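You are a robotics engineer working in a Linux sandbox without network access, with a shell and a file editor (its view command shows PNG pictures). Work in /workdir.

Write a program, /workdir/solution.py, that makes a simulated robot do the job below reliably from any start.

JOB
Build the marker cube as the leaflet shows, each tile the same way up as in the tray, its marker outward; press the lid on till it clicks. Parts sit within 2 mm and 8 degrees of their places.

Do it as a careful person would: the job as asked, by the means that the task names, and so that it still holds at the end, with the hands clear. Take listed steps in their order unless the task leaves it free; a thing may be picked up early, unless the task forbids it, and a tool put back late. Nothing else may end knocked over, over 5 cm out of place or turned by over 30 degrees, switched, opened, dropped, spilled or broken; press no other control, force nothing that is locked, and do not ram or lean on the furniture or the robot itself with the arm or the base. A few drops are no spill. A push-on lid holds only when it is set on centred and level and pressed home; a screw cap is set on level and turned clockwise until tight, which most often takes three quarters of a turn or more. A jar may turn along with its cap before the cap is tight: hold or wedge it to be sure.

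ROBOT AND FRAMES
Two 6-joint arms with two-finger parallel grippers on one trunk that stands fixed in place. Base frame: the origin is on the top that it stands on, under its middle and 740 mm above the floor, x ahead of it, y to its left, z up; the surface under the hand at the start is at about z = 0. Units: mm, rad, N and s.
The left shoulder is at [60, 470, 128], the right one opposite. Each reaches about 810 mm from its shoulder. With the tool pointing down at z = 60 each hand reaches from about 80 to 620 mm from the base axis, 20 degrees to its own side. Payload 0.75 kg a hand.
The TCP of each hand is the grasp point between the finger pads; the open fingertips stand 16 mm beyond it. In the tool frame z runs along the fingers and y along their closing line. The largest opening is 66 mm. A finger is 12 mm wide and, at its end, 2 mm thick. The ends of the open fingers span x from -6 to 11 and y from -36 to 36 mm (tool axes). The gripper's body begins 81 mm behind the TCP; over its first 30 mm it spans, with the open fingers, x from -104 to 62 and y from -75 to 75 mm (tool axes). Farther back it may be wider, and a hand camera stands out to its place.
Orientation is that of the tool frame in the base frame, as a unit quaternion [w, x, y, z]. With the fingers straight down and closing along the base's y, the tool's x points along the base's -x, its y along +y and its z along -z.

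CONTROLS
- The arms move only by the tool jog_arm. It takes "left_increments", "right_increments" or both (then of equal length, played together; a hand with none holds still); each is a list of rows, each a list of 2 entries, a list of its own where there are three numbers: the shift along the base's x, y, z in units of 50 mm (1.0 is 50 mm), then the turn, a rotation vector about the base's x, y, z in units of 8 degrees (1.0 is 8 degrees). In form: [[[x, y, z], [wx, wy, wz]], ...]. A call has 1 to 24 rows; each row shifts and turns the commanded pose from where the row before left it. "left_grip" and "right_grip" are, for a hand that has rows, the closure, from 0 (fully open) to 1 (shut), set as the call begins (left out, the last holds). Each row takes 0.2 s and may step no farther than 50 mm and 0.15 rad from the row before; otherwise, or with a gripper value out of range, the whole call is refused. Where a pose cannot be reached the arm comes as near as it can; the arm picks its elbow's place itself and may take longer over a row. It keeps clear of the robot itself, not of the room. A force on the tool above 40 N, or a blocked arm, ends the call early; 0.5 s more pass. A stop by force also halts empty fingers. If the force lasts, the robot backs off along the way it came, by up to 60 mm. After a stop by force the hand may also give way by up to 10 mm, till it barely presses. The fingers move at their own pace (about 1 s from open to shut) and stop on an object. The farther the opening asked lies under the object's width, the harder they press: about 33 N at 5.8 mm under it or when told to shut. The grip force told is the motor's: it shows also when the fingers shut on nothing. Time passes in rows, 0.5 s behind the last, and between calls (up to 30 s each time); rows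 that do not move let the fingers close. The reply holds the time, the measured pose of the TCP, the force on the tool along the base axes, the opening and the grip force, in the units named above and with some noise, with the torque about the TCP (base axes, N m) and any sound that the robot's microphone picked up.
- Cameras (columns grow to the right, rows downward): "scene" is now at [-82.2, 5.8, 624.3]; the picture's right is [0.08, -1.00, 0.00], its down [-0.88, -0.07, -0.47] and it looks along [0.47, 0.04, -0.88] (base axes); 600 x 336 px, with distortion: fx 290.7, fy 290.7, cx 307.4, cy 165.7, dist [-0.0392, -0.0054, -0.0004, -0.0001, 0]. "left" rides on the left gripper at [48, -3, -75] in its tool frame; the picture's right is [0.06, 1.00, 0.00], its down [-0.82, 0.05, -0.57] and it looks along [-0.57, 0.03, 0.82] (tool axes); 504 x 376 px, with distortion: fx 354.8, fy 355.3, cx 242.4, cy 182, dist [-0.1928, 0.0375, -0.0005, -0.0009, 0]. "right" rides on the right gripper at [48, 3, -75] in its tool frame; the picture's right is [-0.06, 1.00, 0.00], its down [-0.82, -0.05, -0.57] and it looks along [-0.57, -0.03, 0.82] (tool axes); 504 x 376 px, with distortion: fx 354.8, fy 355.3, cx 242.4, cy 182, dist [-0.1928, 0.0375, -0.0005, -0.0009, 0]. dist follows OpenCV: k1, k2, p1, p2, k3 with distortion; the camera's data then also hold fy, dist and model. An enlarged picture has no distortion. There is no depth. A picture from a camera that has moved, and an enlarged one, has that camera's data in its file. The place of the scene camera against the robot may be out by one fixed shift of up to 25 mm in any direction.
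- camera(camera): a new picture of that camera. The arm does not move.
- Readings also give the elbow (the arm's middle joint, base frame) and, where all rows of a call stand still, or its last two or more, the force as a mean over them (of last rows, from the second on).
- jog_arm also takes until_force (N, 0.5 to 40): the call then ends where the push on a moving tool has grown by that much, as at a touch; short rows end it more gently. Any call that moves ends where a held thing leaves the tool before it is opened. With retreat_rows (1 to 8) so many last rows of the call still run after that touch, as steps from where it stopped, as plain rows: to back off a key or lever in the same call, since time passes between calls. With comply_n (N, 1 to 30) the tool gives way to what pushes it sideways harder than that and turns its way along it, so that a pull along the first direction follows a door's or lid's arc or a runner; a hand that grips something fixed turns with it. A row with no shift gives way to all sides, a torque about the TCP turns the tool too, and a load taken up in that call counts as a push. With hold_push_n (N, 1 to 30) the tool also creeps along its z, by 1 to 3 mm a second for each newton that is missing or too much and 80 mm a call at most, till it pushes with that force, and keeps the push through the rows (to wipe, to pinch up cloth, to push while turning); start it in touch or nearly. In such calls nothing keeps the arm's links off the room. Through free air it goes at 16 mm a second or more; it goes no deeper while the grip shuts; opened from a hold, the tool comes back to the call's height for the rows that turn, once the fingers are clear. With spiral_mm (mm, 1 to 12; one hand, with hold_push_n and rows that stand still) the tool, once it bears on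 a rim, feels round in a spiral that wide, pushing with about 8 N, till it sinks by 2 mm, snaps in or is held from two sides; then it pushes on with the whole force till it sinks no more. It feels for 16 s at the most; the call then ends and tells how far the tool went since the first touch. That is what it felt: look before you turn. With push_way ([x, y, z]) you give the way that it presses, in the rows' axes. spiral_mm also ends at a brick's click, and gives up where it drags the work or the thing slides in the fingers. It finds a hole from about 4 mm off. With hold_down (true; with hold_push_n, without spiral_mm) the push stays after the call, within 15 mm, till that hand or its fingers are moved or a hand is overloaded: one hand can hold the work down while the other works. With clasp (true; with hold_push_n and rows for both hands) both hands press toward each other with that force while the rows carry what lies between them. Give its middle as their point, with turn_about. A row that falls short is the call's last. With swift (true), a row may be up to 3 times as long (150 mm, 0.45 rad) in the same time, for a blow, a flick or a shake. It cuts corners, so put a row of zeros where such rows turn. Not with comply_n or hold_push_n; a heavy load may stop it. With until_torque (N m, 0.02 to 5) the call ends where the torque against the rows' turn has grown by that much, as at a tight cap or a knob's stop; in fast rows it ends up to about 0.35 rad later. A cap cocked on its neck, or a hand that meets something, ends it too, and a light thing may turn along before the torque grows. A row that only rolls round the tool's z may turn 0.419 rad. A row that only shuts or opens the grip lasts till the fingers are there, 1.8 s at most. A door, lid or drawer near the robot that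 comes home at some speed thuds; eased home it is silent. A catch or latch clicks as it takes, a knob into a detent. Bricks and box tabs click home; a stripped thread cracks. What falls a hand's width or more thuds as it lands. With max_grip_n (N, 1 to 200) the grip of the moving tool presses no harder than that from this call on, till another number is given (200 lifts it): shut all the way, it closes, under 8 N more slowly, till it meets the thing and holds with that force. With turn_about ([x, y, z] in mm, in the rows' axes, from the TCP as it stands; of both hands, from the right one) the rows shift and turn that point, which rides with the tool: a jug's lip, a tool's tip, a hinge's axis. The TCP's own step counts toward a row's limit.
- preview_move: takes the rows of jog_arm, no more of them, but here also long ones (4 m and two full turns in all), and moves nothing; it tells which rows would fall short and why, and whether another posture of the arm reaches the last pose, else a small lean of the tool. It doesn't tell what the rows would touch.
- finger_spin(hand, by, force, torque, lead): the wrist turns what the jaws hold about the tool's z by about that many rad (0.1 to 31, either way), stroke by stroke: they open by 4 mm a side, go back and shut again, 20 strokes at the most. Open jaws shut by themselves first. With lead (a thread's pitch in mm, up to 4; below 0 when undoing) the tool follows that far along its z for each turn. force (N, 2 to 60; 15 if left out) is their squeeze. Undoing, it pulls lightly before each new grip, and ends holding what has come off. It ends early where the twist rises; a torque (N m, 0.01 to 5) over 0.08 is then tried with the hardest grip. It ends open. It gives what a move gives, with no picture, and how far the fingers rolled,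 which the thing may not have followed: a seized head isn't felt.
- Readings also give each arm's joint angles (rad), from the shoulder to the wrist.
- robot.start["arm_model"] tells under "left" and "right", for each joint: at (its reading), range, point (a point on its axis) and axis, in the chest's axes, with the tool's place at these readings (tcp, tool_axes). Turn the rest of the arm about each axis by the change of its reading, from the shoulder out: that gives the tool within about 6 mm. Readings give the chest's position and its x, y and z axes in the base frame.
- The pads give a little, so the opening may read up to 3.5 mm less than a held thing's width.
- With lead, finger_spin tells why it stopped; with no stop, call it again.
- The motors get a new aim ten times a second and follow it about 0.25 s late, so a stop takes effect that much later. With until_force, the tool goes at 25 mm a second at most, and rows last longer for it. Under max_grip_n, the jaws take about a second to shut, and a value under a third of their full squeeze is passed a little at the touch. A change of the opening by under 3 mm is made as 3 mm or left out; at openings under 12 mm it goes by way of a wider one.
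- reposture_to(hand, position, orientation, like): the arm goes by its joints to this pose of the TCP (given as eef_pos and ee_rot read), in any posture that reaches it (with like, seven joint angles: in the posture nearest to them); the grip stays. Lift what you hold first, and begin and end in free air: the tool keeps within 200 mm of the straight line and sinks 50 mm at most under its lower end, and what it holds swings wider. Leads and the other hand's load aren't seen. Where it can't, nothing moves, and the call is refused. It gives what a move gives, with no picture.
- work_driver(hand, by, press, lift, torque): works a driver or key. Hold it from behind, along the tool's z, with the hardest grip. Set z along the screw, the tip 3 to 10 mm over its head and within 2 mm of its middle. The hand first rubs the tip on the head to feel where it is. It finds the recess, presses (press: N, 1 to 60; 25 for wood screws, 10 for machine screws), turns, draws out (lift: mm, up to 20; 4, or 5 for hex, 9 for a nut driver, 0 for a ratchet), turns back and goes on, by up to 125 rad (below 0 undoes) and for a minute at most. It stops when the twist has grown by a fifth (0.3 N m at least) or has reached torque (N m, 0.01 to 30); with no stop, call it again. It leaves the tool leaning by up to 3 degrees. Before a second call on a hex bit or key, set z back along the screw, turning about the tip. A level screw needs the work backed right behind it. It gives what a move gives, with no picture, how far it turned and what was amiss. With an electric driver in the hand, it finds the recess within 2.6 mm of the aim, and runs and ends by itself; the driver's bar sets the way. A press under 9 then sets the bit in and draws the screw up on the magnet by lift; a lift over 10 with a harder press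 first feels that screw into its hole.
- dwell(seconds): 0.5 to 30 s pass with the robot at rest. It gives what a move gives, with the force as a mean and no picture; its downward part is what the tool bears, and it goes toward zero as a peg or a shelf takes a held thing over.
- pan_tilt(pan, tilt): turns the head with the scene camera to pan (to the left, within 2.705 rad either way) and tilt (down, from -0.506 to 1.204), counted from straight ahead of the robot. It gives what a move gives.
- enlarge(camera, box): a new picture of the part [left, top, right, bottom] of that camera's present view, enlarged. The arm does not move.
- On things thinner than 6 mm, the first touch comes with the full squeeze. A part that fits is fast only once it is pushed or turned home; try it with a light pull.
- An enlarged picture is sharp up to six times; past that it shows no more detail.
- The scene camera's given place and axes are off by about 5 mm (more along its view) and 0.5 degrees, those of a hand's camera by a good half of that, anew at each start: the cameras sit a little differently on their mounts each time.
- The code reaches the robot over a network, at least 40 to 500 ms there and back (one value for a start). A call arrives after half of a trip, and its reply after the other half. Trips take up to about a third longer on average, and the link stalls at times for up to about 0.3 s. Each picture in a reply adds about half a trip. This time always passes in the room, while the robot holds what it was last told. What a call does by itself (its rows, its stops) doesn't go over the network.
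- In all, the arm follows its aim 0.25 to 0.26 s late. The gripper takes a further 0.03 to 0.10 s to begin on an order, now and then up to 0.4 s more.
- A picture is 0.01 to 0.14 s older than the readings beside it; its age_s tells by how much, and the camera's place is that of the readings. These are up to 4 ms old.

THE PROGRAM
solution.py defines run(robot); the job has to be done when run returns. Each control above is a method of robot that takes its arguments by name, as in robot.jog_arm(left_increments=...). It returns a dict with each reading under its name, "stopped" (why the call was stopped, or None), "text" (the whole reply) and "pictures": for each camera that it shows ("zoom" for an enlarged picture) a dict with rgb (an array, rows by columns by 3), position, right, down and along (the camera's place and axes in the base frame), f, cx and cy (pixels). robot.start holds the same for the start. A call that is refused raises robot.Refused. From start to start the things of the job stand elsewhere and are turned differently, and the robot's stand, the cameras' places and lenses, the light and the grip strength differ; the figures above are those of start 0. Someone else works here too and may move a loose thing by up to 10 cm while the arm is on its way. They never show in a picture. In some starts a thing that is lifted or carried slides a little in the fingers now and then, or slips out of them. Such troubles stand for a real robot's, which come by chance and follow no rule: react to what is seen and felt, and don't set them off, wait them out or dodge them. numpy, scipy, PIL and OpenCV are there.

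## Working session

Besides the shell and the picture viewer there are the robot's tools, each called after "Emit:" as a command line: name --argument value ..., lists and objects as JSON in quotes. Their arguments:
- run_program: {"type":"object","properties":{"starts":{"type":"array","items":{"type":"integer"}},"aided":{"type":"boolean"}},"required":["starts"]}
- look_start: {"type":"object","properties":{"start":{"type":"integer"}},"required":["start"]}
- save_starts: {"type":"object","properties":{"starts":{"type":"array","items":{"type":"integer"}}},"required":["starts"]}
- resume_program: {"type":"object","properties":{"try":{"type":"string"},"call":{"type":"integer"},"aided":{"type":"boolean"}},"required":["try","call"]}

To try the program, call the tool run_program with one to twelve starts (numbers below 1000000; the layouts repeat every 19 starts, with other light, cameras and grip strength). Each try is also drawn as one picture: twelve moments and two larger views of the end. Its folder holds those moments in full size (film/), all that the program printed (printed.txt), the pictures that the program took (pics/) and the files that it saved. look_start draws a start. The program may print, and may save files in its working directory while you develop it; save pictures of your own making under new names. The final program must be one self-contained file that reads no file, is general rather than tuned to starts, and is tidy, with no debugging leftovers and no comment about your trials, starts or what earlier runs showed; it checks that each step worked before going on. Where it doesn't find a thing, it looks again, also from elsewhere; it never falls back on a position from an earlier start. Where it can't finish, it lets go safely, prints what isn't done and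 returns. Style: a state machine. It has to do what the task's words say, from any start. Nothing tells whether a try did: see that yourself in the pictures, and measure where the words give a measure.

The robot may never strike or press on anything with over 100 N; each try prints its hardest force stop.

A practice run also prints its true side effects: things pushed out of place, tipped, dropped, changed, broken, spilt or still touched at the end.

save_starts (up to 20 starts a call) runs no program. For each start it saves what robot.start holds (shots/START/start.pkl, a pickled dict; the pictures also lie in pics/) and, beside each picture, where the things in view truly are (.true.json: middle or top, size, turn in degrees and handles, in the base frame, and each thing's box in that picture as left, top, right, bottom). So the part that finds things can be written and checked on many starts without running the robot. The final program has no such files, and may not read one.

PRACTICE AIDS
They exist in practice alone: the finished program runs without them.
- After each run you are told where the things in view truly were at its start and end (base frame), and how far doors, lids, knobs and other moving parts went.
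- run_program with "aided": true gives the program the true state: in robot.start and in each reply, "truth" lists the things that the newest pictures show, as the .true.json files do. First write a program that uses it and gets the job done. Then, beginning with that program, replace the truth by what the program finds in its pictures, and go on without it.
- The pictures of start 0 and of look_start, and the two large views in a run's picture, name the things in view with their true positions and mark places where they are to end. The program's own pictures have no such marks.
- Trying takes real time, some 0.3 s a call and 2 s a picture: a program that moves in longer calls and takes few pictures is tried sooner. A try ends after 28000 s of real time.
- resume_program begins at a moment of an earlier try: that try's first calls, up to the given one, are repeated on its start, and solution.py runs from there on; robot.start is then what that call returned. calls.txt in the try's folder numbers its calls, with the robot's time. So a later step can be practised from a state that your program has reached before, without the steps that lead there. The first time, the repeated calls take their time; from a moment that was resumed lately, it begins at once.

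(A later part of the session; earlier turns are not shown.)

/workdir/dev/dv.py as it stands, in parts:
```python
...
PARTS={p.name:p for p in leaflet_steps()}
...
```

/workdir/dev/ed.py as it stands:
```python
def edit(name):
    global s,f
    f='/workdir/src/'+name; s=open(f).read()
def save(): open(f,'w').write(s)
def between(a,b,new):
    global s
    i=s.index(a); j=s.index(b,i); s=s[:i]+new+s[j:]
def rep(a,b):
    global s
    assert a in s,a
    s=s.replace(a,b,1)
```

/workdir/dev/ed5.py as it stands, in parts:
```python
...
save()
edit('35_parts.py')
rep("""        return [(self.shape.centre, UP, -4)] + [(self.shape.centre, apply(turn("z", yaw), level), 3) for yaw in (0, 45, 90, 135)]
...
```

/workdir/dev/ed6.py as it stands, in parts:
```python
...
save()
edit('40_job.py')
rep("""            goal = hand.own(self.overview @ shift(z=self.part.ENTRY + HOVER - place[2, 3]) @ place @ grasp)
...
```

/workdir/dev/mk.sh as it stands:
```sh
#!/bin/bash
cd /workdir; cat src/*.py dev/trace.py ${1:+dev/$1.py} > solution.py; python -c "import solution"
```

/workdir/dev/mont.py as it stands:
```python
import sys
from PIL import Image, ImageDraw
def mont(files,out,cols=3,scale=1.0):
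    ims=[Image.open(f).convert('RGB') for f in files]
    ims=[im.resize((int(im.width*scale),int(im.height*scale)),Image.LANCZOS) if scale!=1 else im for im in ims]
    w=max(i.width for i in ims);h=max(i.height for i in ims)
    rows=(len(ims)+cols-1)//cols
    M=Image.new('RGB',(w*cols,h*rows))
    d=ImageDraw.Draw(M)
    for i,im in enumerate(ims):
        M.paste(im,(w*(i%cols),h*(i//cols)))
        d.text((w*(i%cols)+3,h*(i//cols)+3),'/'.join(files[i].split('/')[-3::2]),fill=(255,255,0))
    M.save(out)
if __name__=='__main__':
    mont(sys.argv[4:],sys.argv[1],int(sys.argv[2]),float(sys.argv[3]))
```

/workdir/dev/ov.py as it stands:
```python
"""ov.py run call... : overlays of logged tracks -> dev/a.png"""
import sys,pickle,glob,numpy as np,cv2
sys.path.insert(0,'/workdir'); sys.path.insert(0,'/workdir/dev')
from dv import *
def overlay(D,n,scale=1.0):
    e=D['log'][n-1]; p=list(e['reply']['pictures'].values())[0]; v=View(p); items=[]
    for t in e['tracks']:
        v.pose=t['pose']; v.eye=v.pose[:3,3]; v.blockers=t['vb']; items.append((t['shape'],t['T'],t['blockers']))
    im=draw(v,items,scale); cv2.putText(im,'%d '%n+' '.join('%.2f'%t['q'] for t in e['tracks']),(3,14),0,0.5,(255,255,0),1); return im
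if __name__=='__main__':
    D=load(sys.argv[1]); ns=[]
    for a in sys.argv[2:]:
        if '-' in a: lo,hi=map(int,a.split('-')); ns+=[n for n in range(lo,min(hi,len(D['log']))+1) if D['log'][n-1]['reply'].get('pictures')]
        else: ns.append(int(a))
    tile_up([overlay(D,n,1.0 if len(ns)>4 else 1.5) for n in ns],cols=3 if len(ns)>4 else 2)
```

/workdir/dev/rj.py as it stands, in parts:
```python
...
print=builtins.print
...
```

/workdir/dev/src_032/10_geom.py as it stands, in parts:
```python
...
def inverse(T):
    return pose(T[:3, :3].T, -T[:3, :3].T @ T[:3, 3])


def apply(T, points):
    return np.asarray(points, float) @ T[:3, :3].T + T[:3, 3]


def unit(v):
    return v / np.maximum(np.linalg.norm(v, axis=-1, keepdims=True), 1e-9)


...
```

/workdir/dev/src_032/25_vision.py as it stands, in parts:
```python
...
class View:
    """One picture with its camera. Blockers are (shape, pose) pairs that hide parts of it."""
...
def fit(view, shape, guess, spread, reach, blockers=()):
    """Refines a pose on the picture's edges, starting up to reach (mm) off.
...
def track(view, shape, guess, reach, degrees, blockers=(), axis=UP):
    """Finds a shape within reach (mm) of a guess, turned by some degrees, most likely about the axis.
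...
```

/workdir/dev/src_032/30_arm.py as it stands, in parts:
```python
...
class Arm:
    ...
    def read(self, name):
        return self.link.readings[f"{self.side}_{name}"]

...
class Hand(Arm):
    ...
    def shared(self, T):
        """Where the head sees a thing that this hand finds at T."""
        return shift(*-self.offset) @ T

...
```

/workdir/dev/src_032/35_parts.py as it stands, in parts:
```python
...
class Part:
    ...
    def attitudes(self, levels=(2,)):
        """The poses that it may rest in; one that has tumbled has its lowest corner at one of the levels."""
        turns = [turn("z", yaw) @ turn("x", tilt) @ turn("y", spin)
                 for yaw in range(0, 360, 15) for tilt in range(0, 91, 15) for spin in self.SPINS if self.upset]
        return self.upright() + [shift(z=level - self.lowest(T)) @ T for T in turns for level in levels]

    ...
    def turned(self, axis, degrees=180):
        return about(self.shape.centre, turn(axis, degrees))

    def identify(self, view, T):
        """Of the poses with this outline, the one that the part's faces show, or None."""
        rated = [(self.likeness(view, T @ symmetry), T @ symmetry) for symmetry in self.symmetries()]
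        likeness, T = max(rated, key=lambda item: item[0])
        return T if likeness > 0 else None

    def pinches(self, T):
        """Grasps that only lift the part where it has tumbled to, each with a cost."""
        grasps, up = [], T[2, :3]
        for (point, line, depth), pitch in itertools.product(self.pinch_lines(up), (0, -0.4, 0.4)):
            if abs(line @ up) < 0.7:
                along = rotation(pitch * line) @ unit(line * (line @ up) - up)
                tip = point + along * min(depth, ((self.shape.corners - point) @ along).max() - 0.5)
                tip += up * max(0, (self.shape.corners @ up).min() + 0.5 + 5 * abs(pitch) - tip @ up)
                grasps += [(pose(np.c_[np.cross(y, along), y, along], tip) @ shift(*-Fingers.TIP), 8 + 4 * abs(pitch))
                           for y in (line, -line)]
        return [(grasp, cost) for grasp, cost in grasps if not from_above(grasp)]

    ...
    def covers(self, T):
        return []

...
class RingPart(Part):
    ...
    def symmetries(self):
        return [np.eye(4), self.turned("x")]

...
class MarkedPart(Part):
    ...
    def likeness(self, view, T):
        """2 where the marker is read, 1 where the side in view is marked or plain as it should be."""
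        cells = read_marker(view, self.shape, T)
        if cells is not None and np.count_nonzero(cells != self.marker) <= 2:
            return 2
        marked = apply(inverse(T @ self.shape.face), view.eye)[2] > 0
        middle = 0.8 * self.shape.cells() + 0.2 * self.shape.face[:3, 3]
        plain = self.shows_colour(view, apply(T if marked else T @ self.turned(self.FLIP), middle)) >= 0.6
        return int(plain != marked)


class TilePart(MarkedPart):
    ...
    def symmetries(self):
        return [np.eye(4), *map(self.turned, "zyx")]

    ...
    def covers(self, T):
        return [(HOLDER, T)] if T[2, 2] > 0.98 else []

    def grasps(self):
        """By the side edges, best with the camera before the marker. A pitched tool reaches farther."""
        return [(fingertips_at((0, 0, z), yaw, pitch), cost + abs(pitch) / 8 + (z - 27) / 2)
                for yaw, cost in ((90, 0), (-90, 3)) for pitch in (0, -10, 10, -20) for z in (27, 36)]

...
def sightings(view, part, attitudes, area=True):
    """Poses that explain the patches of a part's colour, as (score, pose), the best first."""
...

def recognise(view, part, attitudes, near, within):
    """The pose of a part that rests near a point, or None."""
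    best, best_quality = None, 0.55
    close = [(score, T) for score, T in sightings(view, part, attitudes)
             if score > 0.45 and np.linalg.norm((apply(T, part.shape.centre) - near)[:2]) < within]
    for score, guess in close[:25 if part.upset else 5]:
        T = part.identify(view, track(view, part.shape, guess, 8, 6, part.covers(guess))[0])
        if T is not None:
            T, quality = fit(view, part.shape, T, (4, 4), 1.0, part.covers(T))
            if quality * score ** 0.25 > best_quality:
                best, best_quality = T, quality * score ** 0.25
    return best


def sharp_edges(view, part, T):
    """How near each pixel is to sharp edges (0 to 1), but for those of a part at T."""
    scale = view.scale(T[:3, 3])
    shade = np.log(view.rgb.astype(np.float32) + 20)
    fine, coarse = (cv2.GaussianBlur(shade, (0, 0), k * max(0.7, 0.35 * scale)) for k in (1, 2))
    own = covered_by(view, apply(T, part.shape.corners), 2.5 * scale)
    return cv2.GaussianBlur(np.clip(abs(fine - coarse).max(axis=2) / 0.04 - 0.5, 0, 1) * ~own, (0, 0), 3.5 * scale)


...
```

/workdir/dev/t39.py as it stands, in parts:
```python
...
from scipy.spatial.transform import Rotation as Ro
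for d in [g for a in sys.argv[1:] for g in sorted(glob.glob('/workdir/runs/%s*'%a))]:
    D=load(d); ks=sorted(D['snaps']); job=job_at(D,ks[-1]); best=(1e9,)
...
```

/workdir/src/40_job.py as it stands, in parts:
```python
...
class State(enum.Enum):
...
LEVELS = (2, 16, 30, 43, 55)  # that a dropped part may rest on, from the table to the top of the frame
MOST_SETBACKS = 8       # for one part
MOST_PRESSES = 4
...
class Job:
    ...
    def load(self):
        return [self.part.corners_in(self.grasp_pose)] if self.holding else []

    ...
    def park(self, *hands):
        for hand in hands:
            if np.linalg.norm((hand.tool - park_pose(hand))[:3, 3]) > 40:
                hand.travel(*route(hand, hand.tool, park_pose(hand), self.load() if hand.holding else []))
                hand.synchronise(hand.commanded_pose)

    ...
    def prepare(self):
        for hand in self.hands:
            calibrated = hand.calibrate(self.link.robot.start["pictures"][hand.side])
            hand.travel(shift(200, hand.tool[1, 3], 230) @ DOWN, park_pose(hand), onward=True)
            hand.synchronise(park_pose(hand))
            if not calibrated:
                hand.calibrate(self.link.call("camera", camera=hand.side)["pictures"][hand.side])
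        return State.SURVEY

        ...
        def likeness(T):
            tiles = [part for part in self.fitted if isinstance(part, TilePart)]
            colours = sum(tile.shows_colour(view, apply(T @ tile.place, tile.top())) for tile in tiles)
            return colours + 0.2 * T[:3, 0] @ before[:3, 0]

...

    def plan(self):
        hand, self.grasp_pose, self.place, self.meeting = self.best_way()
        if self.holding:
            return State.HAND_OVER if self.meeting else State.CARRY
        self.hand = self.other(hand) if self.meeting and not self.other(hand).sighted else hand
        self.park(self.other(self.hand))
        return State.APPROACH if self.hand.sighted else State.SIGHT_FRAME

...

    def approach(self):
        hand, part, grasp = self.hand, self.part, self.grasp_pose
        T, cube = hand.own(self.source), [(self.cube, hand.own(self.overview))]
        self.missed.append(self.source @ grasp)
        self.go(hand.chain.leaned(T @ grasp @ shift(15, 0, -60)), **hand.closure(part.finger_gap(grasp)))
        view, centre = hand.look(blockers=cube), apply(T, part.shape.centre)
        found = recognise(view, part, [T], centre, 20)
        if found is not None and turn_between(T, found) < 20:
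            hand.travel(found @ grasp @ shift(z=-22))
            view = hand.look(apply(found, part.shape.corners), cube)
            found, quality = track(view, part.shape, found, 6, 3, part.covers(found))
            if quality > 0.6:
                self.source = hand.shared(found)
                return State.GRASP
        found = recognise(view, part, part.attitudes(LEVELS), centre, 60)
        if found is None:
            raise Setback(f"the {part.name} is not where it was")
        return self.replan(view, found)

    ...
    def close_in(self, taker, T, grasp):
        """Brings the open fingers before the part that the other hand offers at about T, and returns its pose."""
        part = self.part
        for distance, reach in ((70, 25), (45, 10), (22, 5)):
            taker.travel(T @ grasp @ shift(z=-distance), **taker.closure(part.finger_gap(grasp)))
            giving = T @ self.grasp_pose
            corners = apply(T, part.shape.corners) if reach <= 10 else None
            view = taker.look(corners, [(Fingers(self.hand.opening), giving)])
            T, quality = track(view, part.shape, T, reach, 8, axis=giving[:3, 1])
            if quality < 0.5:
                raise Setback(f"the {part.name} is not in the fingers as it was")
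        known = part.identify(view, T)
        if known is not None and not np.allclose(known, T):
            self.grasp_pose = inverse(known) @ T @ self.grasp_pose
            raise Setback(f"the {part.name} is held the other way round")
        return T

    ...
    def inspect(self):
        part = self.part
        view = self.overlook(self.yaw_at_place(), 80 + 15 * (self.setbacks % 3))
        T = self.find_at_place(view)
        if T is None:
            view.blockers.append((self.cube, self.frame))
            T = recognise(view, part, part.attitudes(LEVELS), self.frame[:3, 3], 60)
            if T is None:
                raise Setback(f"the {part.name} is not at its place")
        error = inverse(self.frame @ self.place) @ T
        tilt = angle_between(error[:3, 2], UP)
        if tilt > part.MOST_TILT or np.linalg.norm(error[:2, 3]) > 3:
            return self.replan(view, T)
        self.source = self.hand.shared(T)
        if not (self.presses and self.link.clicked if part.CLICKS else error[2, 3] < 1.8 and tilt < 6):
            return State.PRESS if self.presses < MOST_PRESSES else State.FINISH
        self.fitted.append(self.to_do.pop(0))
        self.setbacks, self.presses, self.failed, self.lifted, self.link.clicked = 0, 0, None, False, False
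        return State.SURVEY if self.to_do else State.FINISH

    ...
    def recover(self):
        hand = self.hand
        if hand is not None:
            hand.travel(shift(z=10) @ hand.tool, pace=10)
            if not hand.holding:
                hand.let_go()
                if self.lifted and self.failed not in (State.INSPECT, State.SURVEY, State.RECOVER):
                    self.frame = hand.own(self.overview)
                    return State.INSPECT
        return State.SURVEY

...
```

```bash
cd /workdir/dev; cat > ed7.py <<'EOF'
exec(open('ed.py').read())
edit('40_job.py')
rep("MOST_SETBACKS = 8       # for one part","MOST_SETBACKS = 12      # for one part")
rep("""    def plan(self):
""","""    def plan(self):
        if self.part.upset and not self.holding:
            self.park(*self.hands)
""")
rep("""            if quality > 0.6:
                self.source = hand.shared(found)
""","""            if quality > 0.6 and part.other_way_round(view, found) is None:
                self.source = hand.shared(found)
""")
rep("""        known = part.identify(view, T)
        if known is not None and not np.allclose(known, T):
""","""        known = part.other_way_round(view, T)
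        if known is not None:
""")
rep("80 + 15 * (self.setbacks % 3))","80 + 15 * ((self.setbacks + self.presses) % 3))")
rep("""        if not (self.presses and self.link.clicked if part.CLICKS else error[2, 3] < 1.8 and tilt < 6):
""","""        seated = error[2, 3] < (3 if self.presses else 1.8) and tilt < 6
        if not (self.presses and self.link.clicked if part.CLICKS else seated):
""")
rep("not in (State.INSPECT, State.SURVEY, State.RECOVER)","not in (State.INSPECT, State.SURVEY, State.PLAN, State.RECOVER)")
save()
edit('35_parts.py')
rep("""    def pinches(self, T):
""","""    def other_way_round(self, view, T):
        \"\"\"The pose that the part's faces show, if that is not the expected one; else None.\"\"\"
        known = self.identify(view, T)
        return None if known is None or np.allclose(known, T) else known

    def pinches(self, T):
""")
rep("((90, 0), (-90, 3))","((90, 0), (-90, 3 + 6 * self.upset))")
save()
EOF
python ed7.py; cat dv.py common.py | head -60
cat > t41.py <<'EOF'
"""identity check on the approach zooms"""
from rj import *
import collections
for d in [g for a in sys.argv[1:] for g in sorted(glob.glob('/workdir/runs/%s*'%a))]:
    D=load(d); out=[]
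    for n,e in enumerate(D['log']):
        for t in e['tracks']:
            if t['by']=='approach' and e['name']=='enlarge':
                part=[p for p in PARTS if p.shape is t['shape']]
                part=part[0] if part else None
                view=View(e['reply']['pictures']['zoom'],t['pose'],t['vb'])
                l=[int(part.likeness(view,t['T']@s)) for s in part.symmetries()]
                out.append(part.name[:3]+':'+''.join(map(str,l)).replace('-1','m')+('!!!%d'%(n+1) if part.other_way_round(view,t['T']) is not None else ''))
    print(d[-11:],' '.join(out))
EOF
python t41.py 028 032 033
```

```text
import sys,pickle,time,glob,json,os
import numpy as np,cv2
np.set_printoptions(suppress=True,precision=2,linewidth=220)
for f in sorted(glob.glob('/workdir/src/*.py')): exec(compile(open(f).read(),f,'exec'),globals())
from PIL import Image
class _U(pickle.Unpickler):
    def persistent_load(self,p):
        if p[0]=='Frame': return FRAME
        if p[0]=='part': return PARTS[p[1]].shape
        o=object.__new__(globals()[p[0]]); o.__dict__.update(p[1]); return o
PARTS={p.name:p for p in leaflet_steps()}
def load(run):
    D=_U(open(sorted(glob.glob(f'/workdir/runs/{run}*/log.pkl'))[0] if '/' not in run else run+'/log.pkl','rb')).load()
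    return D if isinstance(D,dict) else dict(log=D,start=None)
def toolT(r,h):
    w,x,y,z=r[h+'_ee_rot']; return pose(Rotation.from_quat([x,y,z,w]).as_matrix(),r[h+'_eef_pos'])
def draw(view,items,scale=1.5,im=None,gamma=1):
    rgb=view.rgb if gamma==1 else (255*(view.rgb/255.)**gamma).astype(np.uint8)
    if im is None: im=cv2.resize(rgb,None,fx=scale,fy=scale,interpolation=cv2.INTER_CUBIC)
    for it in items:
        shape,T=it[:2]; rows,px,n=view.edges(shape,T,it[2] if len(it)>2 else ())
        if len(rows)==0: continue
        c=max(1,0.2*view.scale(apply(T,shape.centre)))
        off,w=view.nearest_edges(px,n,rows[:,9:],3*c)
        for u,r,ww in zip(px,off,w):
            col=(0,255,0) if ww>0 and abs(r)<c else (255,0,255) if ww>0 else (0,200,255)
            cv2.circle(im,tuple(((u+0.5)*scale*16-8).astype(int)),20,col,-1,cv2.LINE_AA,4)
    return im
def tile_up(ims,out='/workdir/dev/a.png',cols=3):
    w=max(i.shape[1] for i in ims);h=max(i.shape[0] for i in ims)
    M=Image.new('RGB',(w*cols,h*((len(ims)+cols-1)//cols)))
    for i,im in enumerate(ims): M.paste(Image.fromarray(im),(w*(i%cols),h*(i//cols)))
    M.save(out)
def desc(T): return '%s yaw %.1f tilt %s'%(T[:3,3].round(2),yaw_of(T),np.degrees(np.cross(UP,T[:3,2]))[:2].round(2))
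def truth_of(start,name):
    return [a for a in json.load(open(f'/workdir/shots/{start%19}/pics/000_scene.true.json'))['things'] if name in a['name']][0]
def calibrate(make,x0,items,sig,iters=4,reach=4):
    """items: (view,T,blockers). Joint fit of shape parameters and poses (sample sets must keep their order)."""
    x=np.array(x0,float); items=[list(i) for i in items]
    for it in range(iters):
        H=np.diag(1/np.square(np.array(sig,float)))*0.25; g=H@(np.array(x0)-x); allr=[]
        for I in items:
            v,T,bl=I; sh=make(x); T,q=fit(v,sh,T,(10,10),0.8,bl); I[1]=T
            rows,px,n=v.edges(sh,T,bl); off,w=v.nearest_edges(px,n,rows[:,9:],reach)
            Jp=[]
            for e in np.eye(len(x)):
                r2=make(x+e*0.01).edges(apply(inverse(T),v.eye))
                d=np.linalg.norm(r2[None,:,:3]-rows[:,None,:3],axis=2)+np.linalg.norm(r2[None,:,3:6]-rows[:,None,3:6],axis=2); k=d.argmin(1)
                Jp.append(((v.project(apply(T,r2[k,:3]))-px)*n).sum(1)*100*(d.min(1)<0.1))
            sl=np.stack([((v.project(apply(T,rows[:,:3]+1e-3*a))-px)*n).sum(1) for a in np.eye(3)],1)*1e3
            Jq=np.hstack([sl,np.cross(rows[:,:3]-sh.centre,sl)]); Jp=np.array(Jp).T
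            ww=w/(1+(off/(reach/2/(1+it*.5)))**2)**2
            A=Jq.T@(Jq*ww[:,None])+np.diag([1e-4]*3+[1]*3); B=Jq.T@(Jp*ww[:,None]); Ai=np.linalg.inv(A)
            H=H+Jp.T@(Jp*ww[:,None])-B.T@Ai@B; g=g+Jp.T@(ww*off)-B.T@Ai@(Jq.T@(ww*off)); allr+=list(abs(off[w>0]))
        x=x+np.linalg.solve(H,g)
    print('params',x.round(3),'sd',(0.5*np.sqrt(np.diag(np.linalg.inv(H)))).round(2),'median res px %.2f'%np.median(allr))
    return x,items

FRAME=Frame()
def tile_shape(key): return Plate((-19.5,-2,0),(19.5,2,44),1.2,key,shift(0,-2.28,22.5)@turn('x',90),2.96,2.6)Traceback (most recent call last):
  File "/workdir/dev/t41.py", line 9, in <module>
    part=[p for p in PARTS if p.shape is t['shape']]
                              ^^^^^^^
AttributeError: 'str' object has no attribute 'shape'
```

```bash
cd /workdir/dev; sed -i 's/for p in PARTS if/for p in PARTS.values() if/' t41.py; python t41.py 028 032 033
```

```text
028_start70 bra:21 rub:21 mot:10 red:2010 gre:2010 yel:2010 ora:2010 lid:10000000
028_start71 bra:21 rub:21 mot:10 red:2010 gre:2010 yel:2010 ora:2010 lid:10000000
028_start72 bra:21 rub:21 mot:10 red:2010 gre:2010 yel:2010 ora:2010 lid:10000000
028_start73 bra:21 rub:21 mot:10 red:2010 gre:2010 yel:2010 ora:2010 lid:10000000 lid:10000000
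028_start74 bra:21 rub:21 mot:10 red:2010 gre:2010 yel:2010 ora:2010 lid:10000000
028_start75 bra:21 rub:21 mot:10 red:2010 gre:2010 yel:2010 ora:2010 lid:10000000
028_start76 bra:21 rub:21 mot:10 red:2010 gre:2010 yel:2010 ora:2010 lid:10000000
028_start77 bra:21 rub:21 mot:10 red:2010 gre:2010 yel:2010 ora:2010 lid:10000000
028_start78 bra:21 rub:21 mot:10 red:2010 gre:2010 yel:2010 ora:2010 lid:10000000
028_start79 bra:21 rub:21 mot:10 red:2010 gre:2010 yel:2010 ora:2010 lid:10000000
028_start80 bra:21 rub:21 mot:10 red:2010 gre:2010 yel:2010 ora:1010 lid:10000000
028_start81 bra:21 rub:21 mot:10 red:2010 gre:2010 yel:2010 ora:2010 lid:10000000
032_start82 bra:21 rub:21 mot:10 red:2010 gre:2010 yel:2010 ora:2010 lid:10000000
032_start83 bra:21 rub:21 mot:10 red:2010 gre:2010 yel:2010 ora:2010 lid:10000000
032_start84 bra:21 rub:21 mot:10 red:2010 gre:2010 yel:2010 ora:2010 lid:10000000
032_start85 bra:21 rub:21 rub:21 mot:10 red:2010 gre:2010 yel:2010 ora:2010 lid:10000000
032_start86 bra:21 rub:21 mot:10 red:2010 gre:2010 yel:2010 ora:1010 lid:10000000
032_start87 bra:21 rub:21 mot:10 red:2010 gre:2010 yel:2010 ora:2010 lid:10000000
032_start88 bra:21 rub:21 mot:10 red:2010 gre:2010 yel:2010 ora:1010 lid:10000000
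032_start89 bra:21 rub:21 mot:10 red:2010 gre:2010 yel:2010 ora:2010 lid:00000000 lid:10000000
032_start90 bra:21 bra:21 rub:21 mot:10 red:2010 gre:2010 yel:2010 ora:2010 lid:10000000
032_start91 bra:21 rub:21 mot:10 red:2010 gre:2010 yel:2010 ora:2010 lid:10000000
032_start92 bra:21 rub:21 mot:10 red:2010 gre:2010 yel:2010 ora:2010 lid:10000000
032_start93 bra:21 rub:21 mot:10 red:2010 gre:2010 yel:2010 ora:2010 lid:10000000
033_start10 bra:21 rub:21 rub:21 mot:10 red:2010 red:1010
033_start11 bra:21 rub:21 rub:22
033_start12 bra:21
033_start13 bra:21 rub:21 rub:22 mot:10 mot:10 red:2010 red:1020!!!253 gre:2010 gre:1010 yel:2010
033_start14 bra:21 rub:21 mot:10 red:2010 red:2010
033_start15 bra:21 bra:21 rub:21 rub:21 mot:10 red:2010 gre:2010 yel:2010 yel:0101!!!257 ora:2010 lid:10000000 lid:10000000
033_start16 bra:21 bra:21 rub:21 mot:10 red:2010 gre:2010 gre:2010 yel:2010 yel:1010 ora:2010 ora:0101!!!301 lid:10000000
/033_start9 bra:21 rub:21 mot:10 mot:10 red:2010 gre:2010 gre:2010 yel:2010 yel:2010 ora:2010 ora:1010 lid:10000000
```

```bash
cd /workdir/dev; grep -n -A28 "^2[45][0-9] PLAN yellow" ../runs/033_start15/trace.txt | cut -c1-200 | head -70; python ov.py ../runs/033_start15 255-257 >/dev/null; cp a.png b.png; python ov.py ../runs/033_start16 299-301 > /dev/null; python mont.py a.png 1 1 b.png a.png
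```

```text
272:245 PLAN yellow tile t=391
273-   plan right MEET source [166.8 -66.6  21.5] yaw 149 up [-1.    0.01  0.01] tool yaw -82 tip [-10.18   0.    17.84] place yaw 103 pitch 68
274-246 APPROACH yellow tile t=391
275-      248 recognise [1.0] [158.3 -62.9  17.2] yaw -57 up [ 1.   -0.01  0.02]
276-      248 recognise [0.98, 0.98, 1.0, 1.0, 0.96, 0.96, 1.0, 1.0, 1.0, 1.0, 0.97, 0.97, 0.98, 0.98, 1.0, 1.0, 0.94, 0.94, 0.94, 0.94, 0.8, 0.8, 0.68, 0.68, 1.0] [155.53 -44.88   5.68] yaw 99.2 tilt
277:248 PLAN yellow tile t=402
278-   plan right  source [166.18 -46.26   6.74] yaw 99.2 tilt [-2.2  0.5] tool yaw -171 tip [ 0.  0. 27.] place yaw -167 pitch 0
279-249 APPROACH yellow tile t=402
280-      252 recognise [0.6] None
281-      252 recognise [0.6, 0.89, 0.57, 0.86, 0.92, 1.0, 0.59, 0.86, 0.57, 0.86, 0.92, 1.0, 0.58, 1.0, 0.59, 1.0, 0.57, 0.57, 0.58, 0.82, 0.92, 1.0, 0.92, 1.0, 0.72] [159.1 -63.7  17.2] yaw 2 up [-1
282:252 PLAN yellow tile t=417
283-   plan right MEET source [169.8 -65.1  18.3] yaw 2 up [-1.   -0.02 -0.  ] tool yaw 99 tip [-10.12   0.    17.69] place yaw -77 pitch -67
284-253 APPROACH yellow tile t=417
285-      255 recognise [1.0] [159.7 -63.4  19.9] yaw -98 up [-1.    0.01 -0.04]
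286-      257 approach Plate q 1.00 [158.6 -62.9  18.9] yaw -128 up [-1.    0.01 -0.01]
287-257 GRASP yellow tile t=430
288-   settle 1 left [ 0.29 -0.16 -0.33]
289-261 HAND_OVER yellow tile t=436
290-      265 close_in Plate q 0.89 [246.1 -36.7 175.4] yaw 118 up [-0.76  0.38  0.53]
291-      267 close_in Plate q 1.00 [246.2 -36.3 176. ] yaw 118 up [-0.76  0.38  0.53]
292-      269 close_in Plate q 1.00 [246.5 -36.2 175.8] yaw 118 up [-0.76  0.38  0.53]
293-   settle 1 left [-0.61  0.12  0.48]
294-277 PLAN yellow tile t=467
295-   plan left  source [169.2 -64.3  20. ] yaw -128 up [-1.    0.01 -0.01] tool yaw -171 tip [-0.1   0.75 27.22] place yaw -167 pitch -0
296-278 CARRY yellow tile t=467
297-      280 best_frame [0.7] [124.08  10.26  -3.62] yaw -76.6 tilt [0.2 0.2]
298-280 ENGAGE yellow tile t=472
299-   282 in frame [ 0.44  1.83 48.73] yaw 0.0 tilt [0.4 0.1] z 54.73 F [1.1, -3.3, 6.0] tip [ 0.14  0.59 27.01]
300-   settle 9 left [ 0.31 -0.73  3.2 ]
301-   293 in frame [ 0.34 -0.4  38.04] yaw 0.2 tilt [ 0.3 -1.3] z 44.04 F [-2.4, 11.9, 0.0] tip [ 0.13  0.58 27.05]
302-293 RELEASE yellow tile t=486
303-   295 in frame [ 0.09 -0.04 18.95] yaw -0.2 tilt [-0.3 -0.2] z 24.95 F [1.4, -3.1, 6.2] tip [ 0.12  0.49 27.2 ]
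304-296 INSPECT yellow tile t=490
305-      298 find_at_place Cube q 0.79 [124.21  10.09  -3.9 ] yaw -76.6 tilt [ 0.1 -0.1]
306-      298 INSPECTED q 1.00 colour 1.00 [-0.06  0.3   0.95] yaw -0.0 tilt [ 0.5 -0.1]
307-298 SURVEY orange tile t=491
308-      302 best_frame [0.71] [127.66  21.95  -1.3 ] yaw -76.9 tilt [0.4 0.5]
309-      303 recognise [0.98, 1.0, 1.0, 1.0, 0.97] [ 101.76 -140.63   -0.37] yaw -90.4 tilt [0.5 0.2]
310-303 PLAN orange tile t=499
```

View /workdir/dev/a.png

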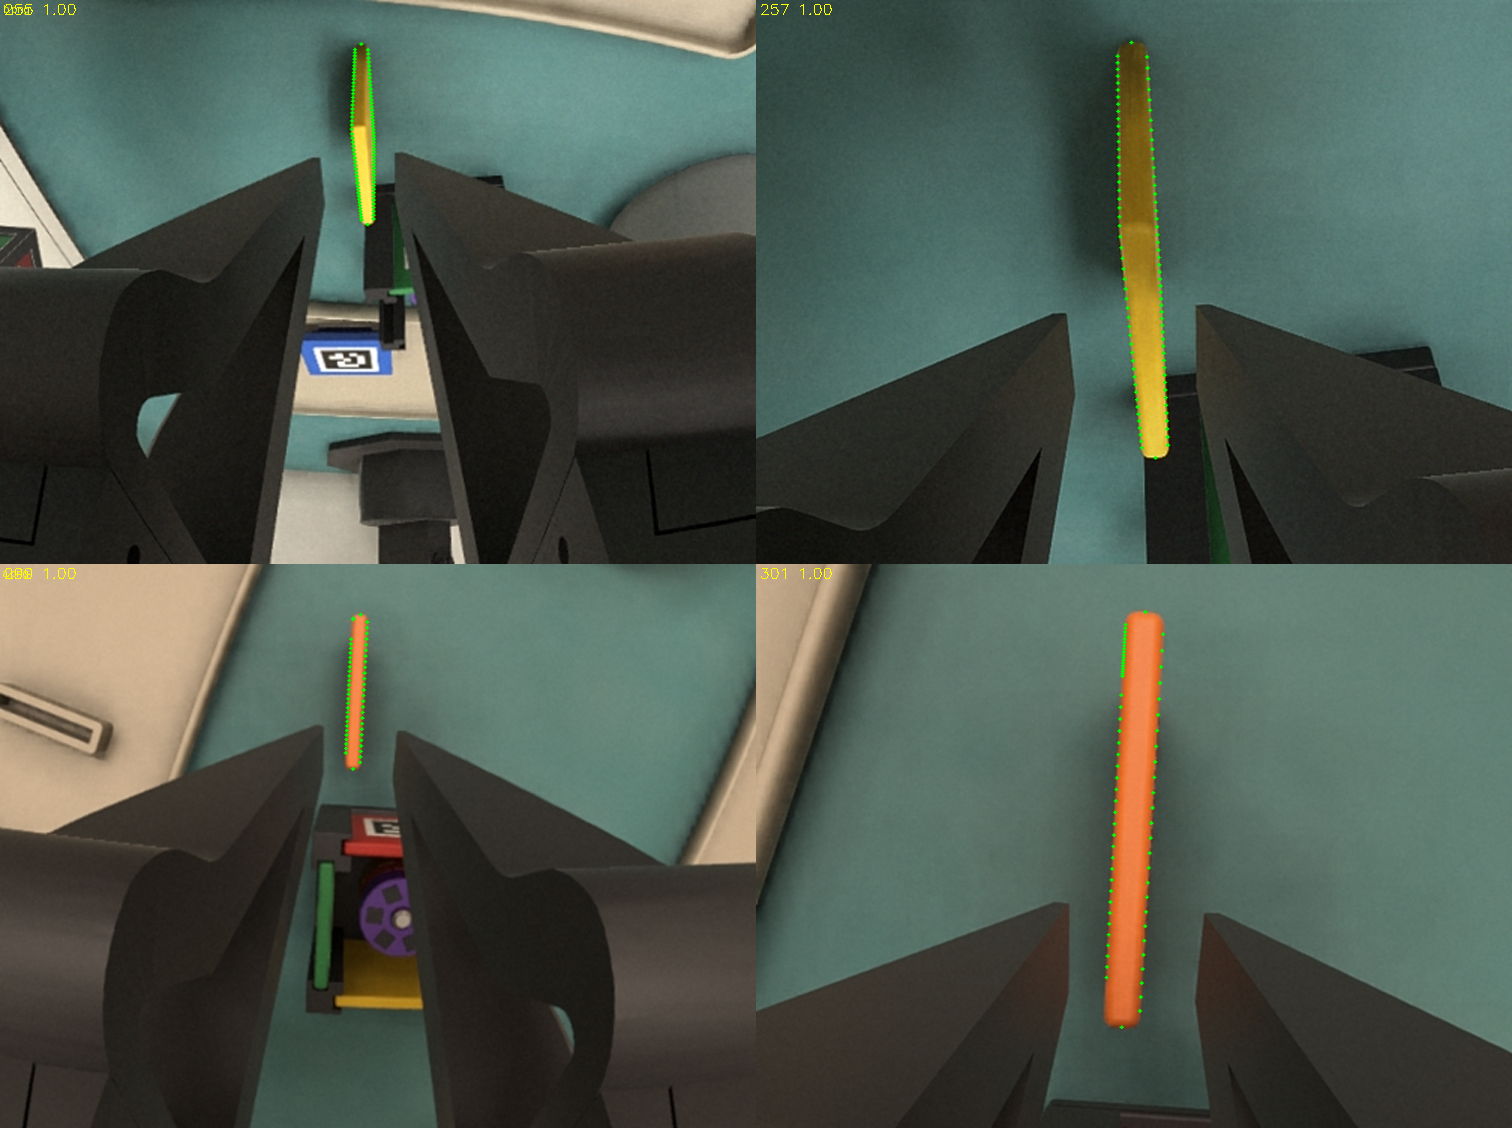

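```bash
cd /workdir/dev; cat > ed8.py <<'EOF'
exec(open('ed.py').read())
edit('35_parts.py')
rep('''"""2 where the marker is read, 1 where the side in view is marked or plain as it should be."""''',
'''"""2 where the marker is read, 0 where the side in view is not marked or plain as it should be, else 1."""''')
rep("""        marked = apply(inverse(T @ self.shape.face), view.eye)[2] > 0
""","""        facing = unit(apply(inverse(T), view.eye) - self.shape.centre) @ self.shape.face[:3, 2]
""")
rep("T if marked else T @ self.turned(self.FLIP), middle)) >= 0.6","T if facing > 0 else T @ self.turned(self.FLIP), middle)) >= 0.6")
rep("return int(plain != marked)","return int(plain != (facing > 0) or abs(facing) < 0.1)")
save()
EOF
python ed8.py; python t41.py 028 032 033 029| grep -n '!!!' ; awk 'length>120{print FILENAME": "FNR}' ../src/*.py
```

```text
28:033_start13 bra:21 rub:21 rub:22 mot:10 mot:10 red:2010 red:1020!!!253 gre:2010 gre:1010 yel:2010
39:/029_start7 bra:21 rub:21 rub:22 mot:10 red:2010 gre:2010 gre:1020!!!266 yel:2010 ora:1010 lid:10000000
```

```bash
cd /workdir/dev; grep -n -B12 -A22 "^26[0-9] GRASP green" ../runs/029_start7/trace.txt | cut -c1-200 | head -70; python ov.py ../runs/029_start7 264-266 >/dev/null; cp a.png b.png; python ov.py ../runs/033_start13 251-253 > /dev/null; python mont.py a.png 1 1 b.png a.png
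```

```text
249-      257 best_frame [0.69] [172.2  -31.55  14.65] yaw -108.6 tilt [-0.3 -0.3]
250-      258 recognise [0.94, 0.94, 0.94, 0.94, 0.75, 0.75, 0.7, 0.7, 0.74, 0.74, 0.92, 0.92] [118.12 -79.22  -0.68] yaw -25.6 tilt [0.  0.2]
251-258 PLAN green tile t=356
252-   plan right  source [116.45 -78.6    4.  ] yaw -25.6 tilt [0.  0.2] tool yaw 64 tip [ 0.  0. 27.] place yaw 71 pitch 0
253-259 APPROACH green tile t=356
254-      261 recognise [1.0] [121.4 -76.5  45.3] yaw 154 up [-0. -0. -1.]
255-      261 recognise [1.0, 1.0, 1.0, 1.0, 1.0, 1.0, 1.0, 1.0, 0.51, 0.78, 0.57, 0.49, 0.54, 0.69, 1.0, 1.0, 0.53, 0.68, 0.58, 0.32, 0.6, 1.0, 0.36, 0.78, 0.58] [121.26 -77.01   0.82] yaw -25.8 tilt
256-261 PLAN green tile t=364
257-   plan right  source [119.78 -77.87  -0.01] yaw -25.8 tilt [-1.   0.3] tool yaw 64 tip [ 0.  0. 27.] place yaw 71 pitch 0
258-262 APPROACH green tile t=364
259-      264 recognise [1.0] [119.75 -76.67   1.24] yaw -25.8 tilt [-0.9  0.4]
260-      266 approach Plate q 1.00 [120.24 -75.78   1.82] yaw -25.6 tilt [-0.1  0. ]
261:266 GRASP green tile t=372
262-   settle 1 left [-0.06 -0.01  0.53]
263-270 CARRY green tile t=380
264-      272 best_frame [0.84] [180.78 -31.59   0.78] yaw -108.7 tilt [-0.3 -0.1]
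265-272 ENGAGE green tile t=382
266-   274 in frame [ 0.85 -0.72 49.57] yaw 0.2 tilt [-0.6  0.1] z 55.57 F [1.5, 1.7, 5.9] tip [ 0.01  0.38 27.92]
267-   settle 3 left [0.21 0.24 2.58]
268-   279 in frame [ 0.32 -0.56 39.64] yaw -0.0 tilt [-1.2 -0.1] z 45.64 F [-0.2, 2.4, 5.4] tip [ 0.01  0.4  27.89]
269-279 RELEASE green tile t=391
270-   281 in frame [ 0.33 -0.52 17.01] yaw -0.1 tilt [-0.4 -0.1] z 23.01 F [1.6, 5.8, 10.0] tip [ 0.    0.41 27.86]
271-282 INSPECT green tile t=396
272-      284 find_at_place Cube q 0.86 [181.81 -31.5    0.71] yaw -109.3 tilt [-0.2  0. ]
273-      284 INSPECTED q 0.99 colour 1.00 [0.25 0.03 0.87] yaw -0.1 tilt [0. 0.]
274-284 SURVEY yellow tile t=397
275-      287 best_frame [0.67] [173.77 -32.1   14.1 ] yaw -109.3 tilt [-0.5 -0. ]
276-      288 recognise [0.94, 0.82, 0.9, 0.82, 1.0] [ 199.98 -239.25   18.37] yaw -88.1 tilt [-0.2 -0.1]
277-288 PLAN yellow tile t=402
278-   plan right  source [ 207.32 -245.23    4.  ] yaw -88.1 tilt [-0.2 -0.1] tool yaw 2 tip [ 0.  0. 27.] place yaw 161 pitch 0
279-289 APPROACH yellow tile t=402
280-      291 recognise [0.93] [ 206.99 -239.1     3.82] yaw -87.8 tilt [-0.2 -0.1]
281-      293 approach Plate q 0.94 [ 206.39 -238.18    4.49] yaw -87.8 tilt [-0.1 -0.3]
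282-293 GRASP yellow tile t=411
283-   settle 1 left [-0.27  0.55  0.77]
```

View /workdir/dev/a.png

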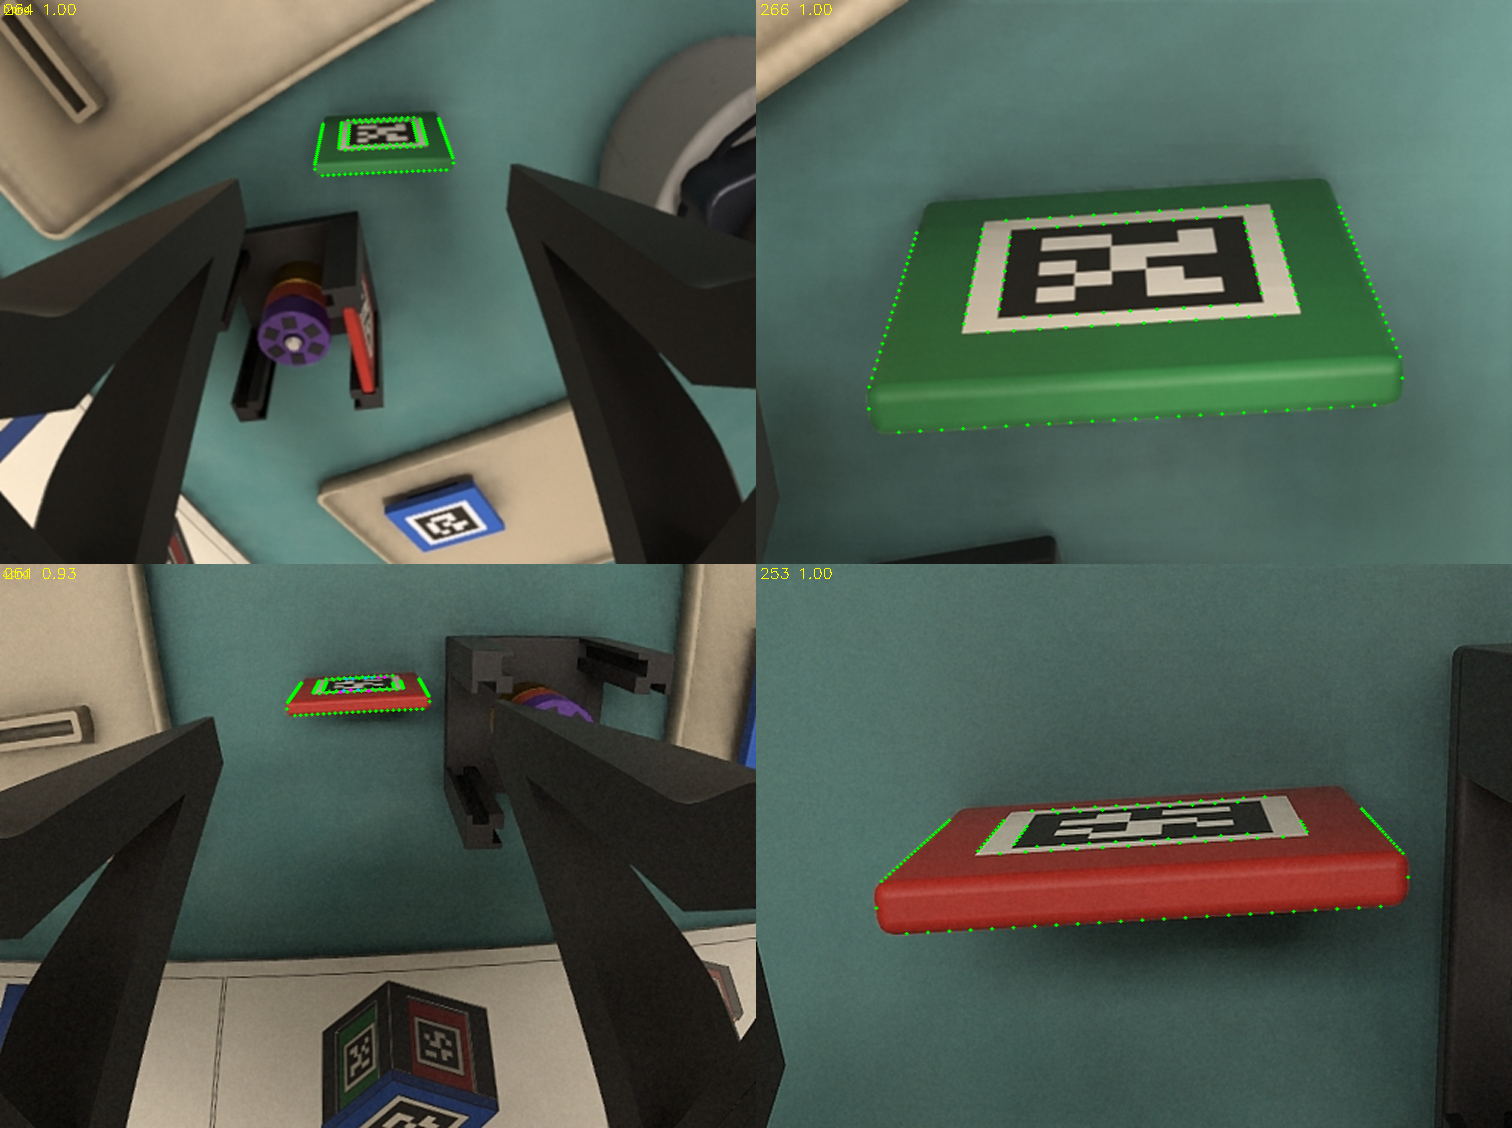

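```bash
cd /workdir/dev; cat > ed9.py <<'EOF'
exec(open('ed.py').read())
edit('35_parts.py')
between("def recognise(","def sharp_edges(",'''def recognise(view, part, attitudes, near, within):
    """The pose of a part that rests near a point, or None. A marker that is read outweighs a closer fit."""
    found = []
    close = [(score, T) for score, T in sightings(view, part, attitudes)
             if score > 0.45 and np.linalg.norm((apply(T, part.shape.centre) - near)[:2]) < within]
    for score, guess in close[:25 if part.upset else 5]:
        T = part.identify(view, track(view, part.shape, guess, 8, 6, part.covers(guess))[0])
        if T is not None:
            likeness = part.likeness(view, T)
            T, quality = fit(view, part.shape, T, (4, 4), 1.0, part.covers(T))
            if quality * score ** 0.25 > 0.55:
                found.append((likeness + quality * score ** 0.25, T))
    return max(found, key=lambda item: item[0], default=(0, None))[1]


''')
save()
EOF
python ed9.py
cat > t42.py <<'EOF'
from rj import *
for run,n,name in(('029_start7',261,'green tile'),('029_start7',266,'green tile'),('033_start13',253,'red tile'),('033_start13',251,'red tile'),('033_start15',248,'yellow tile'),('033_start15',252,'yellow tile')):
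    D=load('/workdir/runs/'+run); e=D['log'][n-1]; t=e['tracks'][0]; part=PARTS[name]; part.upset=True
    view=View(list(e['reply']['pictures'].values())[-1],t['pose'],t['vb'])
    T=recognise(view,part,part.attitudes(LEVELS),apply(t['T'],part.shape.centre),60)
    print(run,n,None if T is None else (T[:3,3].round(1),T[2,:3].round(2),part.likeness(view,T)))
EOF
python t42.py
```

```text
029_start7 261 (array([121.4, -76.5,  45.3]), array([-0., -0., -1.]), 2)
029_start7 266 (array([120.3, -75.7,  46.7]), array([-0., -0., -1.]), 2)
033_start13 253 (array([180. , -21.2,  44.4]), array([-0.,  0., -1.]), 2)
033_start13 251 (array([180.2, -21.3,  44.2]), array([-0.  , -0.01, -1.  ]), 1)
033_start15 248 (array([155.5, -44.9,   5.7]), array([-0.04,  0.02,  1.  ]), 1)
033_start15 252 (array([159.1, -63.7,  17.2]), array([-1.  , -0.02, -0.  ]), 2)
```

```bash
cd /workdir; dev/mk.sh drop
```

```text
(no output)
```

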